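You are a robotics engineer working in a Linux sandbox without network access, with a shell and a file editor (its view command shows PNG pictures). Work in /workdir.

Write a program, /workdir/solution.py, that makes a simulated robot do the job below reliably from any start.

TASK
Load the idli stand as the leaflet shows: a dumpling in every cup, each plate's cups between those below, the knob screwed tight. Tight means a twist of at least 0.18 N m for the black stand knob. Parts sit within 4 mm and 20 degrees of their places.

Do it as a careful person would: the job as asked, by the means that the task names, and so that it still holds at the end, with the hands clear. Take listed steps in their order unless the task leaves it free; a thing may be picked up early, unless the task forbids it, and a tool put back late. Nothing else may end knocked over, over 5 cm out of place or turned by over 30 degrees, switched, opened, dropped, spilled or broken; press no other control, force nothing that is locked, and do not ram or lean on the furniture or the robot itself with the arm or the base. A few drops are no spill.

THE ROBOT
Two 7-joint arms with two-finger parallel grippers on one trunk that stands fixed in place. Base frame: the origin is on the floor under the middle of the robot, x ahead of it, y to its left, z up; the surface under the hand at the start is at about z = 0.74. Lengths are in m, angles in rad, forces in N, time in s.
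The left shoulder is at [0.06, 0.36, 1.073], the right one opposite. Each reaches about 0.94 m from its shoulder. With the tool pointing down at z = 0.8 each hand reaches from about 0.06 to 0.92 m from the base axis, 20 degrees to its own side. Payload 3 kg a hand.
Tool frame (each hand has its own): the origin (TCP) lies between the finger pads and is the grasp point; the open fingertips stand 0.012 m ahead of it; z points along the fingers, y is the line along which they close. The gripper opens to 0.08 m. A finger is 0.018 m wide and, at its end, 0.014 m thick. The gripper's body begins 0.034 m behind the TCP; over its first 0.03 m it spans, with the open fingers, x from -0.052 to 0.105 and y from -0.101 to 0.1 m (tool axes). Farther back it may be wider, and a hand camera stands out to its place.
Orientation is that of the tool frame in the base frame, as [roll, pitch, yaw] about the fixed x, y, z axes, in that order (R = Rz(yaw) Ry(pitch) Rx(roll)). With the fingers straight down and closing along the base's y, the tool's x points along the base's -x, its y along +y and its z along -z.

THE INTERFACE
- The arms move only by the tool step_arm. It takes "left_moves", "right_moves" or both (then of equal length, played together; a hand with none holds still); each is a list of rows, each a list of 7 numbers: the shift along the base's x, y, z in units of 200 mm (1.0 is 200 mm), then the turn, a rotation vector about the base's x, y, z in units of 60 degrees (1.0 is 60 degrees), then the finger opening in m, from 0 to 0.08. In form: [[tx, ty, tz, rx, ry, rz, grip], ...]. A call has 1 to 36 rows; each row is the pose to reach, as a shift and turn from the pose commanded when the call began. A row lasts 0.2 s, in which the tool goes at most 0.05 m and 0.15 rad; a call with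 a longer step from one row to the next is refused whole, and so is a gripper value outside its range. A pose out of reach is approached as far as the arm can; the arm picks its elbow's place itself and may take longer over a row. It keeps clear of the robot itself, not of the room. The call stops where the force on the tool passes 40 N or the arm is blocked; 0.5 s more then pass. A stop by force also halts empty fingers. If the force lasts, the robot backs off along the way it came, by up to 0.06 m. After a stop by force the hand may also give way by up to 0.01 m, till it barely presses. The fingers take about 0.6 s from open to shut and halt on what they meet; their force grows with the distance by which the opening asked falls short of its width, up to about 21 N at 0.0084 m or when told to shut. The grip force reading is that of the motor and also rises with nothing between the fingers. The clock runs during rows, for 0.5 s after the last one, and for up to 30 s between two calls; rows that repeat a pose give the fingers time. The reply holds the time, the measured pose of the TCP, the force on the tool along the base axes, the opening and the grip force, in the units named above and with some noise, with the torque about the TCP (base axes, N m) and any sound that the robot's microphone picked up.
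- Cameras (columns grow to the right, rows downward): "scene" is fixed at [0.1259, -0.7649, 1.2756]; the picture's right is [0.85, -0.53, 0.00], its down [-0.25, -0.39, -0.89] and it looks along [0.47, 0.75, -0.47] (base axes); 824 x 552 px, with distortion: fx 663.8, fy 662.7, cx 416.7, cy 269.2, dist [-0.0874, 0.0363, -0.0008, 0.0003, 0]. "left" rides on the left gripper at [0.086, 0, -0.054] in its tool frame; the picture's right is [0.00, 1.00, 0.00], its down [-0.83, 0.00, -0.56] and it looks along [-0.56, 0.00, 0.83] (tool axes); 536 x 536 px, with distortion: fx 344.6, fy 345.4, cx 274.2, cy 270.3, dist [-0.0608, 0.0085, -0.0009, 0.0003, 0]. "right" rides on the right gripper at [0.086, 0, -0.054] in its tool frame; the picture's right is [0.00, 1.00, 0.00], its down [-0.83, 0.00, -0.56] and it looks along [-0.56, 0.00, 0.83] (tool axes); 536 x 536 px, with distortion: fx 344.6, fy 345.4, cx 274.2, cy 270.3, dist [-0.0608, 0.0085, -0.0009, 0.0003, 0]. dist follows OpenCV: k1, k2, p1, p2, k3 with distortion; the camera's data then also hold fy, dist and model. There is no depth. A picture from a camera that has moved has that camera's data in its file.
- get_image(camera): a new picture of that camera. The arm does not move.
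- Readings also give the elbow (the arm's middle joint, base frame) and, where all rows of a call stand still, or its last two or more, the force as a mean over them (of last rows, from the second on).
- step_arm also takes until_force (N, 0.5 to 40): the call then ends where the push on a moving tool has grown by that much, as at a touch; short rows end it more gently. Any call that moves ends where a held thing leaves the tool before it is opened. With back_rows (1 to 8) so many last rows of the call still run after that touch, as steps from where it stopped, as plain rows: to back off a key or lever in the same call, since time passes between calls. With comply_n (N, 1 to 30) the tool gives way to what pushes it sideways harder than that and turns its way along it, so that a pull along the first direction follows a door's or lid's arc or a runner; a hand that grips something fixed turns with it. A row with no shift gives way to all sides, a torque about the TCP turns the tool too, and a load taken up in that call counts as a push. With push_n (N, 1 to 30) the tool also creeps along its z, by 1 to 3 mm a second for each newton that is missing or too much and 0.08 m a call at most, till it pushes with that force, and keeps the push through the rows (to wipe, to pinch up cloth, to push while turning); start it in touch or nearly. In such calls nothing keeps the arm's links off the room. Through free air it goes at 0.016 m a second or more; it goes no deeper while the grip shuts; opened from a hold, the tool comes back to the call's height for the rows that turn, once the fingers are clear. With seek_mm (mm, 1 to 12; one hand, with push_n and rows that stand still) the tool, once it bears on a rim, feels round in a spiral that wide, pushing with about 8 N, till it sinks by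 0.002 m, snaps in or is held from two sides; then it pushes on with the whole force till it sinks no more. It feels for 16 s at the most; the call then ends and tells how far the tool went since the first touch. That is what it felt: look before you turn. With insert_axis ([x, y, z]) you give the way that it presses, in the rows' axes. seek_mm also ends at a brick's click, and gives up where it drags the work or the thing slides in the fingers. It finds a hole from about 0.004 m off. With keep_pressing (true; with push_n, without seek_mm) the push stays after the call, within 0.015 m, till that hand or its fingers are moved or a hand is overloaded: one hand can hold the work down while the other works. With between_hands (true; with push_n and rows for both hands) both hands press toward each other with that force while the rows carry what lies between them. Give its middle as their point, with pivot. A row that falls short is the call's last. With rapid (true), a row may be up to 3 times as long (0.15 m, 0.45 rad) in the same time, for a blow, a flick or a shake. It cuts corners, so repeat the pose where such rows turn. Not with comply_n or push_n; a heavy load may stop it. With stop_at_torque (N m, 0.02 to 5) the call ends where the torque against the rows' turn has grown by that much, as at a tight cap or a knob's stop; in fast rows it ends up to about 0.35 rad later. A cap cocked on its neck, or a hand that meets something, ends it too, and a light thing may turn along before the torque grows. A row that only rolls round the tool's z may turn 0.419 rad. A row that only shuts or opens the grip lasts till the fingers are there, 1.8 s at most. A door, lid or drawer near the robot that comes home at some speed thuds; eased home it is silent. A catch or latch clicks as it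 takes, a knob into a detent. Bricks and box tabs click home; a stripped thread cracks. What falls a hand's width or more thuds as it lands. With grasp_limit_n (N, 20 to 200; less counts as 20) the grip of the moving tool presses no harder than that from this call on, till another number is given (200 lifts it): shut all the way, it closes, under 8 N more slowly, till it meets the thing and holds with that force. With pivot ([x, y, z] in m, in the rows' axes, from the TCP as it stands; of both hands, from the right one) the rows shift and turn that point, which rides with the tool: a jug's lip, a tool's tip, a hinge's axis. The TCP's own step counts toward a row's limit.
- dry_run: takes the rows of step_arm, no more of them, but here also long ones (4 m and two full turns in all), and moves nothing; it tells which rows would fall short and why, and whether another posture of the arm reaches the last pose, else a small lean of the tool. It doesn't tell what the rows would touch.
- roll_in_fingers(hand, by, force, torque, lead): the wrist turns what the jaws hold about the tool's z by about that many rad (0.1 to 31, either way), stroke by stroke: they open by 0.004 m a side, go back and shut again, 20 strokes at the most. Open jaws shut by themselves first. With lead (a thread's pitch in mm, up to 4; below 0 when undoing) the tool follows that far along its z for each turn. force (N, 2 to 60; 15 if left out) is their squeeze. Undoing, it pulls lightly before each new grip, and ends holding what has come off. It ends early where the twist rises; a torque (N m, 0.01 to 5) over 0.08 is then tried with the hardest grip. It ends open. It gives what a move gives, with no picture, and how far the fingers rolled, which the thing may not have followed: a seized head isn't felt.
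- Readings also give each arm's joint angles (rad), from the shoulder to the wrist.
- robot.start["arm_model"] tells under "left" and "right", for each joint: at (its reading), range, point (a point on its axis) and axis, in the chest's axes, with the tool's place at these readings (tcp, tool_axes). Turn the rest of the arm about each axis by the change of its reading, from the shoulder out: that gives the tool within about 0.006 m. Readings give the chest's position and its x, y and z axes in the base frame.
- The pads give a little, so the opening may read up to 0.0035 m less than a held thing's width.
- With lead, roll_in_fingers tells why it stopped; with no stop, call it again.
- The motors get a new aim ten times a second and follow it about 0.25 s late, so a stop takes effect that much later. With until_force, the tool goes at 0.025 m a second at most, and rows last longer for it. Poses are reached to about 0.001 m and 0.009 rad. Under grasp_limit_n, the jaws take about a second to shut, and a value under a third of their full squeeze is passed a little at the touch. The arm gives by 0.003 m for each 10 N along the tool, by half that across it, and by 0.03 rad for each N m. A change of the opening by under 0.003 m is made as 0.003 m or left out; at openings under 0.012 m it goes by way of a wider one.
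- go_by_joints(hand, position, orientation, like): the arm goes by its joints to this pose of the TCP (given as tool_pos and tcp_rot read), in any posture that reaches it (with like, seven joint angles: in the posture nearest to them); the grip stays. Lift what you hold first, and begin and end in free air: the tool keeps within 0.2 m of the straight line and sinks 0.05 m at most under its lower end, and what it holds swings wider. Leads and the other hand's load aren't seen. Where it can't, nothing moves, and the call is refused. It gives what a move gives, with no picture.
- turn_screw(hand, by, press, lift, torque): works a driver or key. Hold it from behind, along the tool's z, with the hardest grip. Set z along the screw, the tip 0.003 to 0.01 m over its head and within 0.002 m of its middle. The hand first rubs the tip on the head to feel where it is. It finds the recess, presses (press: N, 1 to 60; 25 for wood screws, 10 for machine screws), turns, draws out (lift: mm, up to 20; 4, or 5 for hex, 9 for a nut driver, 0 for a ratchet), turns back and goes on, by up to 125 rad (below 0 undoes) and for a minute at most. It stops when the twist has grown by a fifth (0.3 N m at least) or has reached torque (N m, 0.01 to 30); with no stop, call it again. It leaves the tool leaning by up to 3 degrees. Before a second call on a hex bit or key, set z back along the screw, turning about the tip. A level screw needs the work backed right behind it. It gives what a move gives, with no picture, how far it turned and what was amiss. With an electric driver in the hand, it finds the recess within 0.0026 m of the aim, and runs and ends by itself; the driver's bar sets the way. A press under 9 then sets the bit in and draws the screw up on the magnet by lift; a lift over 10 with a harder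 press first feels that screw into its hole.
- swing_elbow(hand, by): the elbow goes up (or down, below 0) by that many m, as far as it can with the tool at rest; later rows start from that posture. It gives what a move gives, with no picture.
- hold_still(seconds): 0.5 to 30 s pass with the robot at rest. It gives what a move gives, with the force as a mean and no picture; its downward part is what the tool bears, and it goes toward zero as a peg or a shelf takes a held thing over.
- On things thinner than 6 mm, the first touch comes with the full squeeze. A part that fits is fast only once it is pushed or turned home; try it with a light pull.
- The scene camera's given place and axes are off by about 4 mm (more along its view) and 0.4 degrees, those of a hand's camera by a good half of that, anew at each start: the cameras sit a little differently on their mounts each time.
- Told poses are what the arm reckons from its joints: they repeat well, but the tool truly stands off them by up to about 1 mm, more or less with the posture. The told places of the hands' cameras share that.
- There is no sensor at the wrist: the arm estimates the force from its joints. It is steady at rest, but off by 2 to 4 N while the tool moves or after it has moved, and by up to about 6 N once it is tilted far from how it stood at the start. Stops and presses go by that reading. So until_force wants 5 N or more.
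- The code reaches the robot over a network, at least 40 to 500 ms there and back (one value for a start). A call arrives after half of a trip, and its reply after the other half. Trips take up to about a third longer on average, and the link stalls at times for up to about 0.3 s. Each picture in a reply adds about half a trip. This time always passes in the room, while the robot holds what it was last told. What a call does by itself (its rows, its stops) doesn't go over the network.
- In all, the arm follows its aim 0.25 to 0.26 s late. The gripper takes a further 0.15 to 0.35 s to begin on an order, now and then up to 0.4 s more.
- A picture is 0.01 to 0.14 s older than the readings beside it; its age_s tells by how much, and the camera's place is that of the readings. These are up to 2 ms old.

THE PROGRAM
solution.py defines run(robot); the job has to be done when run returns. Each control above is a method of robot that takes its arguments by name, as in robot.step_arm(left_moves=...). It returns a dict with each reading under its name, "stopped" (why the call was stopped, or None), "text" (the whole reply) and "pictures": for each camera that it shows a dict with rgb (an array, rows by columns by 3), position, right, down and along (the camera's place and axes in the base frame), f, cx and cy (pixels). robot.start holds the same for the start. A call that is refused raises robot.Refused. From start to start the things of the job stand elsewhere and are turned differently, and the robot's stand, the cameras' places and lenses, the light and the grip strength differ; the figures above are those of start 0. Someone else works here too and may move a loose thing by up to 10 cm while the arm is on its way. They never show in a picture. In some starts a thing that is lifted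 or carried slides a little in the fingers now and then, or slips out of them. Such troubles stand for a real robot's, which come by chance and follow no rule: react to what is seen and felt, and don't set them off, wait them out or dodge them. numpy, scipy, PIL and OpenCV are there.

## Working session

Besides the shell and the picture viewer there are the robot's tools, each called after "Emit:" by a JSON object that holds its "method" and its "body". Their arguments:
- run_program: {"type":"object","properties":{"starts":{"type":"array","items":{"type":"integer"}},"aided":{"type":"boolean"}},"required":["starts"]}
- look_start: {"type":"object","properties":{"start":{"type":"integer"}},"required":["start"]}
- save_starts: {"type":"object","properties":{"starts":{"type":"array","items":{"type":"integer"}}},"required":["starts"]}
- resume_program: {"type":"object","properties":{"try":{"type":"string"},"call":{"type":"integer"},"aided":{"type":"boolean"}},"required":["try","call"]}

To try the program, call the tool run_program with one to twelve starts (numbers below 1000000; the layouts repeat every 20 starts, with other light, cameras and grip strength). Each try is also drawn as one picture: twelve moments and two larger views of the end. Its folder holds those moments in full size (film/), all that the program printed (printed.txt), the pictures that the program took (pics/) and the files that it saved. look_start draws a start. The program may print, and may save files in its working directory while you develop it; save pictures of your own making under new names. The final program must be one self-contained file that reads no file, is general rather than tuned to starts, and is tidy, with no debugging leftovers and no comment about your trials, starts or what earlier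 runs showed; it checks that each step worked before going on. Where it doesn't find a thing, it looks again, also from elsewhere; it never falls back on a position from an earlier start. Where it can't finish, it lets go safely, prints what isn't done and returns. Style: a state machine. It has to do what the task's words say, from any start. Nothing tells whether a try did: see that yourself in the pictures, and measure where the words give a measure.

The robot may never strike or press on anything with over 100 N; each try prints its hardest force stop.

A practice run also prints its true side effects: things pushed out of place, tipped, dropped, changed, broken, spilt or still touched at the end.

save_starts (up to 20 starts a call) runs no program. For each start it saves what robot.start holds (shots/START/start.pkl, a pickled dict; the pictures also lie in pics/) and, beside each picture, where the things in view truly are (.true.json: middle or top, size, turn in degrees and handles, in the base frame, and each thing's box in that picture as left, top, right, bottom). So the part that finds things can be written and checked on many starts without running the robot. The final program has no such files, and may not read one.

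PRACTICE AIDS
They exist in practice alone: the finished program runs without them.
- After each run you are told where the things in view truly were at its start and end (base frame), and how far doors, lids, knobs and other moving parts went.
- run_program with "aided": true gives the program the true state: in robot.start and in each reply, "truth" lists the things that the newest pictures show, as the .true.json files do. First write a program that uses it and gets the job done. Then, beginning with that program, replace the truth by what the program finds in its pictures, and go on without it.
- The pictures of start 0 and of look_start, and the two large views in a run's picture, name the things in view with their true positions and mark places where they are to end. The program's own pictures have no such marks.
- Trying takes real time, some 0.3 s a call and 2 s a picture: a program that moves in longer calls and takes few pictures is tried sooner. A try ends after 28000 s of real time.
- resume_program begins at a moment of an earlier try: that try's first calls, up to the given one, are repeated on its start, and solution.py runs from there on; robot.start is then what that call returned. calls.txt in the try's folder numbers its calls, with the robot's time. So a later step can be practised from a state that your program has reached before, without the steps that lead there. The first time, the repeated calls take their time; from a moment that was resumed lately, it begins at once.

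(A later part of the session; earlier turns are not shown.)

```bash
cd /workdir && cat src/c_arm.py src/d_scene.py
```

```text
from b_things import *

# ---------------------------------------------------------------- The arms

# A hand pose is (x, y, z, yaw, lean): the fingers point down, lean raises the
# camera's side, and the wrist then stands off toward yaw.
CAMERA, CAMERA_SIGHT = np.array([0.086, 0.0, -0.054]), np.array([-0.562, 0.0, 0.827])
TRAVEL = ROD_TOP + 0.055  # the height over the table at which a hand and its load clear the rod
TWIST_STEP = 0.06
GIVE = 0.0003  # how far the arm gives for each newton along the tool
FOREARM_RADIUS = 0.064
ELBOW_UP = [-0.35, -0.6, 0.0, 2.6, 0.0, 1.1, -0.35]


def attitude(yaw, lean):
    return Rotation.from_euler("yz", [lean, yaw]).as_matrix() @ np.diag([-1.0, 1.0, -1.0])


def hand_pose(point, yaw, lean, local=np.zeros(3)):
    """The pose that brings a point of the tool frame to a point of the room."""
    return np.r_[np.asarray(point)[:3] - attitude(yaw, lean) @ local, yaw, lean]


def at_height(pose, z):
    return np.r_[pose[:2], z, pose[3:]]


def hand_boxes(opening):
    """The hand as boxes (low corner, high corner) in the tool frame."""
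    inner = opening / 2
    boxes = [((-0.023, -0.102, -0.046), (0.023, 0.102, -0.034)), ((-0.032, -0.102, -0.107), (0.032, 0.102, -0.046)),
             ((-0.055, -0.03, -0.085), (-0.03, 0.03, -0.042)), ((0.03, -0.006, -0.1), (0.075, 0.006, -0.062)),
             ((0.07, -0.02, -0.087), (0.112, 0.02, -0.046))]
    boxes += [((-x, -y, -0.25), (x, y, -0.107)) for x, y in ((0.046, 0.018), (0.018, 0.046), (0.036, 0.036))]
    for half, thick, back, front in ((0.009, 0.015, -0.012, 0.012), (0.011, 0.028, -0.034, -0.012)):
        boxes += [((-half, inner, back), (half, inner + thick, front)),
                  ((-half, -inner - thick, back), (half, -inner, front))]
    return np.array(boxes)


class Trouble(Exception):
    """A step did not go as planned."""


class Arm:
    def __init__(self, robot, side):
        self.robot, self.side = robot, side
        self.sign = 1 if side == "left" else -1
        self.shoulder = np.add(robot.start["chest position"], robot.start["arm_model"][side]["point"][0])
        self.mount = np.zeros(6)
        self.table = 0.74
        self.opening, self.gripping = 0.08, False
        self.read(robot.start)
        self.aim = self.pos, self.axes

    def read(self, reply):
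        self.reply = reply
        self.pos = np.array(reply[self.side + "_tool_pos"], float)
        self.axes = Rotation.from_euler("xyz", reply[self.side + "_tcp_rot"]).as_matrix()
        self.gap = reply[self.side + "_finger_gap"]
        self.squeeze = reply[self.side + "_gripper_force"]
        self.lift = reply[self.side + "_contact_force"][2]
        self.joints = np.array(reply[self.side + "_joint angles"])

    @property
    def pose(self):
        """The pose last commanded, with the yaw inside the wrist's range."""
        pos, axes = self.aim
        middle = -self.sign * deg(65)
        yaw = middle + wrap(np.arctan2(-axes[0, 1], axes[1, 1]) - middle)
        return np.r_[pos, yaw, np.arctan2(axes[2, 0], -axes[2, 2])]

    def point(self, local):
        return self.pos + self.axes @ local

    def play(self, poses, openings=None, **guard):
        pos, axes = self.aim
        rows = [[*(pose[:3] - pos) / 0.2, *Rotation.from_matrix(attitude(*pose[3:]) @ axes.T).as_rotvec() / deg(60),
                 opening] for pose, opening in zip(poses, openings or [self.opening] * len(poses))]
        self.read(self.robot.step_arm(**{self.side + "_moves": np.array(rows).tolist()}, **guard))
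        self.aim = poses[-1][:3], attitude(*poses[-1][3:])
        stopped = self.reply["stopped"]
        if not stopped and np.linalg.norm(self.pos - self.aim[0]) > 0.01:
            stopped = "the pose was not reached"
        if stopped:
            self.aim = self.pos, self.axes
        return stopped

    def try_move(self, *poses, step=0.045, **guard):
        """Goes through the poses in straight legs; tells why it stopped, if it did."""
        path, here = [], self.pose
        for pose in poses:
            leg = pose - here
            count = int(max(np.linalg.norm(leg[:3]) / step, np.linalg.norm(leg[3:]) / 0.125)) + 1
            path += [here] * bool(path) + list(np.linspace(here, pose, count + 1)[1:])
            here = pose
        for first in range(0, len(path), 24):
            stopped = self.play(path[first:first + 24], **guard)
            if stopped:
                return stopped
        return None

    def move(self, *poses, **options):
        stopped = self.try_move(*poses, **options)
        if stopped:
            raise Trouble(f"the {self.side} arm stopped: {stopped}")

    def feel_down(self, pose):
        """Lowers the hand gently; tells whether it got there without meeting anything."""
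        for _ in range(2):
            stopped = self.try_move(pose, step=0.006, until_force=7)
            if not stopped or self.pos[2] < pose[2] + 0.002:
                return True
            if self.lift > 3 or "blocked" in stopped:
                break
        return False

    def rise(self):
        """Straight up to the height that clears the rod, the first of it slowly.

        After a push the hand may stand off the pose last commanded; in free air that is set right.
        """
        height = self.table + TRAVEL
        if self.pose[2] < height - 0.001:
            self.move(at_height(self.pose, min(self.pose[2] + 0.02, height)), at_height(self.pose, height), step=0.033)
            if np.linalg.norm(self.pos - self.aim[0]) > 0.002:
                self.play([self.pose])
                self.aim = self.pos, self.aim[1]

    def travel(self, pose):
        """Up to the height that clears the rod, across, and down to the pose."""
        height = self.table + TRAVEL
        self.rise()
        self.move(*[at_height(pose, height)] * bool(pose[2] < height - 0.001), pose)

    def set_fingers(self, opening, rows=1):
        self.opening = opening
        self.play([self.pose] * rows)

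    def close_firmly(self):
        self.gripping = True
        self.set_fingers(0.0)
        self.set_fingers(0.0, 2)

    def wedge_onto(self, pose, opening, force):
        """Takes a soft thing by sliding the fingers down over it; tells whether that took no more than the force.

        Jaws that are held off the asked opening squeeze hard. So they are set in
        free air, and the order is then eased by too little for them to follow.
        """
        self.set_fingers(opening)
        self.set_fingers(opening)
        self.opening, self.gripping = self.gap + 0.0014, True
        if not self.feel_down(at_height(pose, pose[2] + 0.021)):
            return False
        idle = self.lift
        for height in (0.016, 0.012, 0.009, 0.007, 0.005, 0.0035, 0.002, 0.0):
            self.move(at_height(pose, pose[2] + height))
            if self.lift - idle > force:
                return False
        return True

    def loosen(self):
        if self.gripping:
            self.set_fingers(self.gap + 0.01)
            self.set_fingers(self.opening, 2)
            self.gripping = False

    def run_down(self, height):
        """Spins a nut down its thread until it bears, taking hold no lower than height. The fingers end open."""
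        left = 50.0
        for _ in range(6):
            if self.pos[2] < height and not self.gripping:
                self.move(at_height(self.pose, height))
            self.read(self.robot.roll_in_fingers(hand=self.side, by=min(left, 30), force=15, torque=0.08, lead=1.0))
            self.aim, self.opening, self.gripping = (self.pos, self.axes), self.gap, False
            left -= abs(self.reply["fingers rolled"])
            if self.reply["stopped"] or left < 1:
                break

    def twist(self, **guard):
        """Turns the hand a step clockwise; gives the moment that it then feels against the turn."""
        poses = self.pose - np.outer([0.5, 1, 1, 1], (0, 0, 0, TWIST_STEP, 0))
        stopped = self.play(poses, **guard)
        if stopped:
            raise Trouble(f"the {self.side} arm stopped: {stopped}")
        return self.reply[self.side + "_moment"][2]

    def steer(self, local, point):
        """The pose that takes a point of the tool to the given point, going by where it is now."""
        return self.pose + np.r_[point - self.point(local), 0, 0]

    def look(self):
        picture = self.robot.get_image(camera=self.side)["pictures"][self.side]
        return View(picture, self.pos, self.axes, self.gap, self.mount)

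    def posture(self, pose):
        """With the elbow up: the wrist's place, the forearm's way, the arm's stretch, the wrist's twist and roll."""
        axes = attitude(*pose[3:])
        tool, flange = axes[:, 2], pose[:3] - 0.207 * axes[:, 2]
        bearing = np.arctan2(*(flange - self.shoulder)[1::-1])
        outward = straight = unit(heading(bearing) - (heading(bearing) @ tool) * tool)
        for _ in range(4):
            wrist = flange - 0.088 * outward
            stretch, way = np.linalg.norm(wrist - self.shoulder), unit(wrist - self.shoulder)
            dip = np.arccos(np.clip((stretch ** 2 + 0.393 ** 2 - 0.327 ** 2) / (0.786 * stretch), -1, 1)) + deg(12)
            forearm = np.cos(dip) * way - np.sin(dip) * unit(UP - way[2] * way)
            if abs(pose[4]) > deg(1):
                outward = unit(forearm - (forearm @ tool) * tool)
        roll = np.arctan2(-outward @ axes[:, 1], -outward @ axes[:, 0])
        roll = pose[3] - bearing + wrap(roll - pose[3] + bearing)
        twist = np.arccos(np.clip(outward @ straight, -1, 1))
        return wrist, forearm, stretch, twist, self.sign * roll

    def forearm_spots(self, pose):
        """The middles of balls that make up the forearm, which bulges out on the inner side of the wrist."""
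        wrist, forearm = self.posture(pose)[:2]
        aside = self.sign * unit(np.cross(attitude(*pose[3:])[:, 2], forearm))
        return np.array([wrist + y * aside - back * forearm for y in (-0.012, 0.035, 0.08) for back in (0, 0.06, 0.12)])

    def strain(self, *poses):
        """How awkward the poses are for the arm; infinite if one is out of its range."""
        worst = 0.0
        for pose in poses:
            _, forearm, stretch, twist, roll = self.posture(pose)
            bend = np.arccos(forearm @ attitude(*pose[3:])[:, 2])
            if not (0.22 < stretch < 0.705 and twist < 1.4 and -3.4 < roll < 1.85):
                return np.inf
            worst = max(worst, max(stretch - 0.64, 0) / 0.04 + max(0.4 - bend, 0) / 0.3 + max(twist - 0.8, 0) / 0.3
                        + max(abs(roll + 0.78) - 2.0, 0) / 0.4 + 0.1 * abs(roll))
        return worst

    def yaws(self):
        return self.sign * deg(np.arange(-230, 101, 5))

    def peer(self, point, distance, lean, yaws=None):
        """The easiest pose from which the camera looks at a point."""
        poses = [hand_pose(point, yaw, lean, CAMERA + distance * CAMERA_SIGHT)
                 for yaw in (self.yaws() if yaws is None else yaws)]
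        now = self.pose[3]
        return min(poses, key=lambda pose: self.strain(pose) + 0.2 * abs(pose[3] - now))

    def has_drifted(self):
        """Whether the elbow has wandered so far that the shoulder may come to the end of its range."""
        return abs(self.joints[2]) > 0.9

    def park(self):
        """Takes the hand off to its own side and sets the elbow upright."""
        self.rise()
        self.move(np.array([*(self.shoulder[:2] + (0.33, self.sign * 0.12)), self.table + 0.36, 0.0, 0.0]))
        if abs(self.joints[2]) > 0.4:
            self.read(self.robot.go_by_joints(hand=self.side, position=self.pos.tolist(),
                                              orientation=self.reply[self.side + "_tcp_rot"], like=ELBOW_UP))
            self.aim = self.pos, self.axes
from c_arm import *

# ---------------------------------------------------------------- The map of the table

PLATE_COUNT = 4
HEMMED_IN = 0.14  # nearer to the rod than this, a tall stack leaves the hand no room
KINDS = (PLATES, SPACERS, DUMPLINGS, KNOBS, TOPPLED)


def balls_at(kind, pose):
    return kind.balls + np.r_[pose[:3], 0]


class Scene:
    """What is known of the table: the loose parts, the stand and what is on it.

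    A cap is what sits on a plate's hub: a spacer or, on the last plate, the knob.
    """

    def __init__(self):
        self.loose = {kind: [] for kind in KINDS}
        self.tray_spots = np.zeros((0, 3))
        self.back = None
        self.stand = None
        self.plates = self.caps = 0
        self.top_yaw = self.due_yaw = 0.0
        self.filled = [False] * 3

    def seat(self, tier):
        """The height of a plate's foot on the stand."""
        return self.stand[2] + FIRST_SEAT + tier * TIER

    def top_plate(self):
        return upright(*self.stand[:2], self.seat(self.plates - 1), self.top_yaw)

    def next_yaw(self):
        """The yaw at which a further plate has its cups between those below."""
        return self.top_yaw + CUP_TURN / 2 if self.plates else 0.0

    def stagger_error(self):
        return wrap(self.top_yaw - self.due_yaw, CUP_TURN)

    def cup(self, index):
        """Where a dumpling stands in a cup of the top plate."""
        return upright(*self.top_plate()[:3] + CUP_CIRCLE * heading(self.top_yaw + index * CUP_TURN) + CUP_FLOOR * UP)

    def cap(self):
        """Where the cap of the top plate stands."""
        return self.top_plate() + upright(0, 0, HUB_TOP)

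    def top_load(self):
        """Whether each cup of the top plate holds a dumpling, and its hub a cap."""
        return [*self.filled, self.caps == self.plates]

    def read_top(self, view):
        """The same as a picture shows it."""
        balls = [settle([view], DUMPLING, self.cup(index), 0.004) for index in range(3)]
        if self.plates < PLATE_COUNT:
            poses = lattice(self.cap(), x=(0.001, 0.0005), y=(0.001, 0.0005))
            capped = view.match(COLLAR, poses).max() > 0.4
        else:
            poses = lattice(self.cap(), x=(0.002, 0.001), y=(0.002, 0.001), z=(0.006, 0.001))
            capped = is_knob(view, best_of([view], KNOB, poses))
        return [*(is_dumpling(view, ball) for ball in balls), capped]

    def offsets_in_cups(self, view, plate):
        """How far each dumpling on the top plate, as fitted in this picture, lies from the middle of its cup."""
        return {index: dumpling_offset(view, at_height(self.cup(index), plate[2] + CUP_FLOOR))
                for index in range(3) if self.filled[index]}

    def refit_top(self, view):
        """Corrects the top plate's place by a picture from close by; tells whether that shows it."""
        poses = lattice(self.top_plate() + upright(0, 0, 0.001),
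                        x=(0.004, 0.0008), y=(0.004, 0.0008), z=(0.002, 0.001), yaw=(deg(2), deg(1)))
        pose = refine([view], PLATE, best_of([view], PLATE, poses), [0, 1, 2, 3])
        seen = view.match(PLATE, pose, share=0.25)[0] > 0.35
        if seen:
            self.stand, self.top_yaw = upright(*pose[:2], self.stand[2]), pose[3]
        return seen

    def glimpses_top(self, view):
        """Whether a picture shows a part of the top plate, if only a sliver, in its place."""
        poses = lattice(self.top_plate(), x=(0.0028, 0.0007), y=(0.0028, 0.0007), yaw=(deg(2), deg(1)))
        return self.plates > 0 and view.match(PLATE, poses, share=0.15).max() > 0.68

    def behind_stand(self, view, pose):
        """Whether the stand or its load is in the line of sight to a place."""
        if self.stand is None:
            return False
        line = np.linspace(pose[:3] + 0.02 * UP, view.eye, 100)
        radius, top = (PLATE_RADIUS, self.seat(self.plates) - 0.004) if self.plates else (STAND_RADIUS, pose[2] + 0.025)
        return bool(np.any((apart(line, self.stand) < radius) & (line[:, 2] < top)))

    def in_plain_sight(self, view, kind, pose):
        steep = apart(view.eye, pose) < 0.75 * (view.eye[2] - pose[2])
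        return steep and not self.behind_stand(view, pose) and view.shows(view.rim_of(kind.outline, pose)).all()

    def in_bounds(self, pose):
        return 0.2 < pose[0] < (self.back or 0.85) and abs(pose[1]) < 0.75

    def lacks_spacer(self):
        return self.back is not None and len(self.loose[SPACERS]) + self.caps < PLATE_COUNT - 1

    def note(self, view, table):
        """Brings the loose parts up to date with a picture."""
        for kind in KINDS if self.lacks_spacer() else KINDS[:-1]:
            found = [pose for pose in kind.find(view, table + TRAY)
                     if self.in_bounds(pose) and not self.behind_stand(view, pose)]
            if kind is PLATES:
                found = [pose for pose in found if self.stand is None or apart(pose, self.stand) > 0.05]
            else:
                found = [pose if self.on_tray(pose) else settle([view], kind.outline, pose - upright(0, 0, TRAY), 0.005)
                         for pose in found if self.on_tray(pose) or not is_glint(view, pose)]
            unseen = [pose for pose in self.loose[kind] if not self.in_plain_sight(view, kind, pose)]
            self.loose[kind] = distinct(found + unseen, 0.9 * max(kind.width, 0.12 * (kind is PLATES)))
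        for kind in KINDS[1:]:
            self.drop_near(kind, self.loose[PLATES], PLATE_RADIUS - 0.01)
        for kind in KINDS[1:-1]:
            self.drop_near(TOPPLED, self.loose[kind], kind.width / 2 + 0.007)
        if not self.lacks_spacer():
            self.loose[TOPPLED] = []

    def drop_near(self, kind, points, radius):
        self.loose[kind] = [pose for pose in self.loose[kind] if all(apart(pose, point) > radius for point in points)]

    def on_tray(self, pose):
        """Whether there is tray on all sides of a place."""
        offsets = self.tray_spots[apart(self.tray_spots, pose) < 0.05, :2] - pose[:2]
        return len({tuple(side) for side in offsets[abs(offsets).min(1) > 0.003] > 0}) == 4

    def note_trays(self, view, table):
        spots = lattice(upright(*view.eye[:2].round(2), table + TRAY_RIM), x=(0.25, 0.005), y=(0.25, 0.005))[:, :3]
        colours = view.colours(spots)
        self.tray_spots = np.vstack([self.tray_spots, spots[view.shows(spots)][is_red(colours) | is_green(colours)]])

    def set_back(self):
        """The hands keep in front of a slope that rises from just behind the farthest part."""
        plates = max(pose[0] for pose in self.loose[PLATES]) + 0.1
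        for kind in KINDS[1:]:
            self.loose[kind] = [pose for pose in self.loose[kind] if pose[0] < plates]
        self.back = max([plates] + [pose[0] + 0.05 for pose in self.loose[DUMPLINGS]])

    def nearest(self, kind, point, within):
        pose = min(self.loose[kind], key=lambda pose: apart(pose, point), default=None)
        return pose if pose is not None and apart(pose, point) < within else None

    def forget(self, kind, point):
        self.drop_near(kind, [point], kind.width / 2)

    def free_spots(self, near):
        """Places on a tray round a point that are well off its rim, the stand and all parts."""
        balls = self.obstacles()
        spots = lattice(upright(*near[:2], self.stand[2] + TRAY), x=(0.2, 0.025), y=(0.2, 0.025))
        return [spot for spot in spots
                if np.min(apart(balls, spot) - balls[:, 3]) > 0.035 and apart(spot, self.stand) > HEMMED_IN
                and all(self.on_tray(spot[:3] + 0.025 * way) for way in heading(deg([0, 90, 180, 270])))]

    def obstacles(self, skip=None):
        """Everything as balls (x, y, z, radius), but for the loose part at skip."""
        balls = [balls_at(kind, pose) for kind in KINDS for pose in self.loose[kind]
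                 if skip is None or apart(pose, skip) > 0.008]
        x, y, table = self.stand[:3]
        balls += [disc(STAND_RADIUS, 0.004, 0.006) + (x, y, table, 0),
                  [(x, y, table + z, 0.003) for z in np.arange(ROD_TOP, 0, -0.004)]]
        if self.plates:
            levels = np.arange(self.seat(self.plates - 1), self.seat(0) - 0.001, -TIER / 4)
            balls.append(balls_at(PLATES, self.top_plate()))
            balls += [ring(PLATE_RADIUS, 0.006, 0.006) + (x, y, z, 0) for z in levels[1:]]
        balls += [balls_at(DUMPLINGS, self.cup(index)) for index in range(3) if self.filled[index]]
        if skip is not None and skip[2] < table + TRAY / 2:
            rim = self.tray_spots[apart(self.tray_spots, skip) < 0.06]
            balls.append(np.insert(rim - 0.002 * UP, 3, 0.002, axis=1))
        return np.vstack(balls)

    def clearance(self, arm, pose, opening, balls):
        """The least room between the hand and forearm at a pose and the balls or the slope at the back."""
        axes, boxes = attitude(*pose[3:]), hand_boxes(opening)
        balls = balls[apart(balls, pose) < 0.3]
        local = ((balls[:, :3] - pose[:3]) @ axes)[:, None]
        outside = np.maximum(np.maximum(boxes[:, 0] - local, local - boxes[:, 1]), 0)
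        to_hand = np.linalg.norm(outside, axis=2).min(1)
        to_arm = np.linalg.norm(balls[:, None, :3] - arm.forearm_spots(pose), axis=2).min(1) - FOREARM_RADIUS
        slope = unit(np.array([1.0, 0.0, -0.45]))
        reach = np.maximum(boxes[:, 0] * (slope @ axes), boxes[:, 1] * (slope @ axes)).sum(1).max()
        to_back = slope @ ((self.back, 0, arm.table) - pose[:3]) - reach
        return min(np.min(np.minimum(to_hand, to_arm) - balls[:, 3], initial=1.0), to_back)
```

```bash
cd /workdir && sed -n 1,320p src/e_job.py
```

```text
from d_scene import *

# ---------------------------------------------------------------- The job

HOVER = 0.045  # how far above a grasp the hand takes its close look
ROD_VIEW = 0.115  # how far from the rod a leaning hand sees it past its load
NARROWEST_GRIP, WIDEST_GRIP = 0.0352, 0.0368  # the openings at which the fingers take a dumpling
TWIST_STEPS = 30
TWIST_PUSH = 0.66  # the push on the knob, as a share of the fingers' squeeze
MOST_STEPS, MOST_TROUBLES = 260, 20


def crowding(clearance):
    return np.inf if clearance < 0.001 else max(0.014 - clearance, 0) / 0.003


def is_tight(twists):
    """The moments are noisy, so a short run of them has to lie well over 0.18 N m, a long one a little."""
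    runs = ((5, 0.29), (8, 0.25), (16, 0.21))
    return any(len(twists) >= count and np.mean(twists[-count:]) > least for count, least in runs)


class Load:
    """A part that an arm is to take, or holds."""

    def __init__(self, kind, arm, source, grasp, end_yaw):
        self.kind, self.arm, self.source, self.grasp, self.end_yaw = kind, arm, source, grasp, end_yaw
        self.local = None
        self.tries = 0

    def pose(self):
        """Where the held part is now, were it set upright about the middle of its outline."""
        lift = self.kind.outline.lift
        point = self.arm.point(self.local + lift * attitude(0, self.grasp[4])[2]) - lift * UP
        return upright(*point, self.source[3] + self.arm.pose[3] - self.grasp[3])


class Job:
    """The state machine: each state is a method that returns the next one."""

    def __init__(self, robot):
        self.robot = robot
        self.arms = [Arm(robot, "left"), Arm(robot, "right")]
        self.scene = Scene()
        self.uncalibrated = list(self.arms)
        self.load = None
        self.placed = None
        self.askew = None
        self.failed_grasps = []
        self.dumpling_grip = NARROWEST_GRIP
        self.knob_tight = False

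    def run(self):
        state, steps, troubles = self.start, 0, 0
        while state:
            steps += 1
            if steps > MOST_STEPS or troubles > MOST_TROUBLES:
                state = self.finish
            try:
                state = state()
            except Exception as trouble:
                print(f"{state.__name__}: {trouble}")
                troubles += 1
                state = None if state == self.finish else self.recover

    # Looking

    def use(self, arm):
        """Gives the table to this arm."""
        if arm is not self.arm or arm.has_drifted():
            self.arm.park()
            self.arm = arm
        if self.scene.stand is not None:
            self.scene.stand[2] = arm.table

    def look_from(self, pose):
        self.arm.travel(pose)
        return self.arm.look()

    def overviews(self):
        """Pictures from above that cover this arm's side of the table."""
        arm = self.arm
        for x, y in ((0.48, 0.42), (0.63, 0.42), (0.63, 0.12), (0.48, 0.12)):
            yield self.look_from(arm.peer((x, arm.sign * y, arm.table), 0.4, deg(24), arm.sign * deg([0, 15, 30])))

    def sight_stand(self, view):
        """Finds the stand, by its top plate once it has one. Gives that plate's or the stand's pose."""
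        scene, table = self.scene, self.arm.table
        if scene.plates:
            guesses = [scene.top_plate(), *view.search(RIM, scene.top_plate()[2], 0.45, 4)]
            fits = (fit_plate(view, guess) for guess in guesses if apart(guess, scene.stand) < 0.125)
            pose = next((fit for fit in fits if is_plate(view, fit) and abs(fit[2] - guesses[0][2]) < 0.007), None)
        else:
            fits = [settle([view], BASE, guess, 0.004) for guess in view.search(FOOT, table, 0.45, 8)]
            fits = [fit for fit in fits if scene.in_bounds(fit) and view.match(BASE, fit)[0] > 0.55]
            pose = max(fits, key=lambda fit: view.match(BASE, fit)[0], default=None)
        if pose is not None:
            scene.stand = upright(*pose[:2], table)
            if scene.plates:
                scene.top_yaw += wrap(pose[3] - scene.top_yaw, CUP_TURN)
        return pose

    def stand_views(self):
        """Slanted pictures of the stand from its three sides, so that the rod falls between two cups."""
        scene, arm = self.scene, self.arm
        yaws = [yaw for yaw in arm.yaws() if abs(wrap(yaw - scene.top_yaw, CUP_TURN)) > deg(48)]
        while yaws:
            point = np.r_[scene.stand[:2], scene.seat(max(scene.plates - 1, 0)) + PLATE_FACE]
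            pose = arm.peer(point, 0.29, deg(8), yaws)
            if np.isfinite(arm.strain(pose)):
                yield self.look_from(pose)
            yaws = [yaw for yaw in yaws if abs(wrap(yaw - pose[3])) > deg(40)]

    def sight_rod(self, view, far):
        """Fits the rod's tip near where the stand is thought to be."""
        poses = lattice(self.scene.stand, x=(far, 0.0004), y=(far, 0.0004))
        scores = (view.match(TIP, poses) + view.match(ROD, poses)) / 2 - (apart(poses, self.scene.stand) / 0.007) ** 2
        return refine([view], ROD, poses[scores.argmax()], [0, 1])

    def sight_load(self, view):
        """Measures how a plate or spacer has slid and turned in the fingers."""
        load, arm, outline = self.load, self.arm, self.load.kind.outline
        guess, spans, free = load.pose(), dict(x=(0.002, 0.001), y=(0.002, 0.001), z=(0.008, 0.001)), [0, 1, 2]
        if load.kind is PLATES:
            spans["yaw"], free = (deg(16), deg(1)), [0, 1, 2, 3, 4, 5]
        pose = refine([view], outline, best_of([view], outline, lattice(guess - upright(0, 0, 0.004), **spans)), free)
        self.log("load", load.kind.name, (pose - guess)[:3] @ attitude(arm.pose[3], 0) * 1e3, np.degrees(pose - guess)[3:], view.match(outline, pose))
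        if view.match(outline, pose)[0] > 0.42:
            load.local = (pose[:3] - arm.pos) @ arm.axes
            load.source[3] += pose[3] - guess[3]

    def shows_dumpling(self, view):
        """Whether a dumpling is seen between the fingers."""
        pose = settle([view], DUMPLING, self.load.pose(), 0.004)
        self.log("held", dumpling_likeness(view, pose), self.arm.gap, self.arm.squeeze, (pose - self.load.pose())[:2] * 1e3)
        return dumpling_likeness(view, pose) > 0.2

    def askew_dumpling(self, view, plate):
        """A cup whose dumpling lies too far off its middle, with that offset, if there is one."""
        for index, offset in self.scene.offsets_in_cups(view, plate).items():
            if np.linalg.norm(offset) > 0.0036 and len(self.failures_at(self.scene.cup(index))) < 3:
                return index, offset
        return None

    # Planning

    def wanted(self):
        """The kind of part that the leaflet calls for next, if any."""
        scene = self.scene
        if scene.plates == scene.caps:
            return PLATES if scene.plates < PLATE_COUNT else None
        if not all(scene.filled):
            return DUMPLINGS
        if scene.plates == PLATE_COUNT:
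            return KNOBS
        return TOPPLED if scene.loose[TOPPLED] else SPACERS

    def next_task(self):
        return self.approach if self.wanted() else self.finish if self.knob_tight else self.tighten

    def failures_at(self, place):
        return [grasp for grasp in self.failed_grasps if apart(grasp, place) < 0.02]

    def rod_route(self, yaw, lean):
        """The poses from which to see the rod and to go down it."""
        stand = self.scene.stand
        over = hand_pose(stand[:3] + TRAVEL * UP, yaw, lean)
        view = over + np.r_[(ROD_VIEW if lean > deg(20) else 0.04) * heading(yaw), 0, 0]
        return view, over, at_height(over, self.scene.seat(self.scene.caps) + 0.04)

    def cup_plan(self, cups, best_lean):
        """The cup and the hand pose of the easiest way to set a dumpling into one of these cups."""
        scene, arm, options = self.scene, self.arm, []
        for index in cups:
            cup, balls = scene.cup(index), scene.obstacles()
            balls = balls[(balls[:, 2] > cup[2] + 0.007) & (apart(balls, cup) > 0.001)]
            for pose in (hand_pose(cup[:3] + 0.0265 * UP, yaw, lean) for lean in DUMPLINGS.leans for yaw in arm.yaws()):
                cost = arm.strain(pose, at_height(pose, arm.table + TRAVEL)) + ((pose[4] - best_lean) / deg(20)) ** 2
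                if np.isfinite(cost):
                    options.append((cost + crowding(scene.clearance(arm, pose, 0.048, balls)), index, pose))
        cost, index, pose = min(options, key=lambda option: option[0], default=(np.inf, None, None))
        self.log("plan", cost)
        if not np.isfinite(cost):
            raise Trouble("no cup can be reached")
        return index, pose

    def grasp_plan(self, kind, arm, source):
        """The cost and the plan of the easiest way for an arm to bring a part to the rod."""
        scene, balls, options = self.scene, self.scene.obstacles(skip=source), []
        for rank, lean in enumerate(kind.leans):
            at_rod = {}
            if kind in (SPACERS, KNOBS):
                at_rod = {yaw: arm.strain(*self.rod_route(yaw, lean)) for yaw in arm.yaws()}
            for yaw in arm.yaws():
                if kind is TOPPLED and abs(wrap(yaw - source[3], np.pi)) > deg(2.6):
                    continue
                grasp = hand_pose(source[:3] + kind.grip_height * UP, yaw, lean)
                cost = arm.strain(grasp, at_height(grasp, arm.table + TRAVEL))
                if not np.isfinite(cost):
                    continue
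                cost += crowding(scene.clearance(arm, grasp, kind.opening, balls))
                cost += 3 * sum(abs(wrap(yaw - failed[3], np.pi)) < deg(42) for failed in self.failures_at(source))
                if kind is PLATES:
                    turn = wrap(scene.next_yaw() - source[3], CUP_TURN)
                    ends = [yaw + turn + n * CUP_TURN for n in (-1, 0, 1)]
                    ends = {end: arm.strain(*self.rod_route(end, lean)) for end in ends}
                else:
                    ends = at_rod or {yaw: 0.0}
                end = min(ends, key=lambda end: ends[end] + 0.15 * abs(end - yaw))
                cost += ends[end] + 0.15 * abs(end - yaw) + (0.3 * rank if kind is DUMPLINGS else 3.5 * bool(rank))
                options.append((cost, Load(kind, arm, source, grasp, end)))
        return min(options, key=lambda option: option[0], default=(np.inf, None))

    def choose(self, kind):
        """The part to take next: those near the stand come first, before the growing stack hems them in."""
        scene = self.scene

        def side(pose):
            return self.arms[0 if pose[1] > scene.stand[1] else 1]

        def order(pose):
            distance = apart(pose, scene.stand)
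            strayed = kind is DUMPLINGS and pose[2] < self.arm.table + TRAY / 2 and distance > HEMMED_IN
            return strayed, distance + 0.02 * (side(pose) is not self.arm)

        options = []
        for pose in sorted(scene.loose[kind], key=order):
            arms = self.arms if abs(pose[1] - scene.stand[1]) < 0.15 else [side(pose)]
            plans = {arm: self.grasp_plan(kind, arm, pose) for arm in arms}
            options.append(plans[min(arms, key=lambda arm: plans[arm][0] + 0.5 * (arm is not self.arm))])
            if options[-1][0] < (np.inf if kind is not PLATES and apart(pose, scene.stand) < HEMMED_IN else 3.0):
                return options[-1][1]
        cost, load = min(options, key=lambda option: option[0], default=(np.inf, None))
        if not np.isfinite(cost):
            raise Trouble(f"no {kind.name} is seen where it can be gripped")
        return load

    # States

    def start(self):
        self.arms[1].park()
        return self.calibrate

    def calibrate(self):
        """Finds how an arm's camera sits, and the table's height, from views of a plate."""
        self.use(self.uncalibrated[0])
        arm = self.arm
        plates = next(filter(None, (find_plates(view, arm.table + TRAY) for view in self.overviews())), None)
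        if not plates:
            raise Trouble("no plate is seen")
        plate = min(plates, key=lambda pose: apart(pose, arm.shoulder))
        views, poses = [], []
        for distance, yaw, lean in ((0.28, 0, 34), (0.19, 50, 34), (0.19, -90, 34), (0.19, -20, 34), (0.2, -20, 5)):
            arm.move(arm.peer(plate[:3] + PLATE_FACE * UP, distance, deg(lean), [arm.sign * deg(yaw)]))
            views.append(arm.look())
            plate = min(find_plates(views[-1], plate[2]), key=lambda pose: apart(pose, plate), default=None)
            if plate is None:
                raise Trouble("the plate is no longer in sight")
            poses.append(plate)
        mount, plate, agreed = fit_mount(views, poses)
        self.log("calib", arm.side, mount * 1e3, plate[2], agreed)
        if not agreed:
            raise Trouble("the views of the plate disagree")
        arm.mount, arm.table = mount, plate[2] - TRAY
        self.uncalibrated.pop(0)
        return self.calibrate if self.uncalibrated else self.survey

    def survey(self):
        """Maps the whole table."""
        scene, stand_seen = self.scene, False
        scene.tray_spots = scene.tray_spots[:0]
        for arm in sorted(self.arms, key=lambda arm: arm is not self.arm):
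            self.use(arm)
            for view in self.overviews():
                stand_seen = stand_seen or self.sight_stand(view) is not None
                scene.note_trays(view, arm.table)
                scene.note(view, arm.table)
        if not stand_seen:
            raise Trouble("the stand is not seen")
        if scene.back is None:
            scene.set_back()
        self.log("survey", {k.name: len(v) for k, v in scene.loose.items()}, scene.stand[:3], scene.back)
        return self.inspect

    def inspect(self):
        """Checks on the stand itself what has been done; where it is not as expected, all its views decide."""
        scene, expected, readings = self.scene, self.scene.top_load(), []
        placed, self.placed = self.placed, None
        for view in self.stand_views():
            plate = self.sight_stand(view)
            if plate is None:
                continue
            scene.note(view, self.arm.table)
            if not scene.plates:
                return self.approach
            if placed is PLATES and scene.plates > 1 and abs(scene.stagger_error()) > deg(7):
                return self.turn_plate
            readings.append(scene.read_top(view))
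            self.log("inspect", placed and placed.name, *self.dev_top(view, plate))
            if readings[-1] == expected:
                self.askew = self.askew_dumpling(view, plate) if placed is DUMPLINGS else None
                return self.straighten if self.askew else self.next_task()
        if readings:
            *scene.filled, capped = (np.mean(readings, 0) + 0.01 * np.array(expected) > 0.5).tolist()
            scene.caps = scene.plates - 1 + capped
            return self.next_task() if scene.top_load() == expected else self.survey
        if placed is PLATES:
            scene.plates -= 1
            scene.filled = [scene.plates > 0] * 3
        raise Trouble("the stand is not as expected")

    def approach(self):
        """Goes over the next part and looks at it again from close by."""
        scene, kind = self.scene, self.wanted()
        load, count = self.choose(kind), len(scene.loose[kind])
        arm = load.arm
        self.use(arm)
        arm.opening = kind.opening
        view = self.look_from(at_height(load.grasp, load.grasp[2] + HOVER))
```

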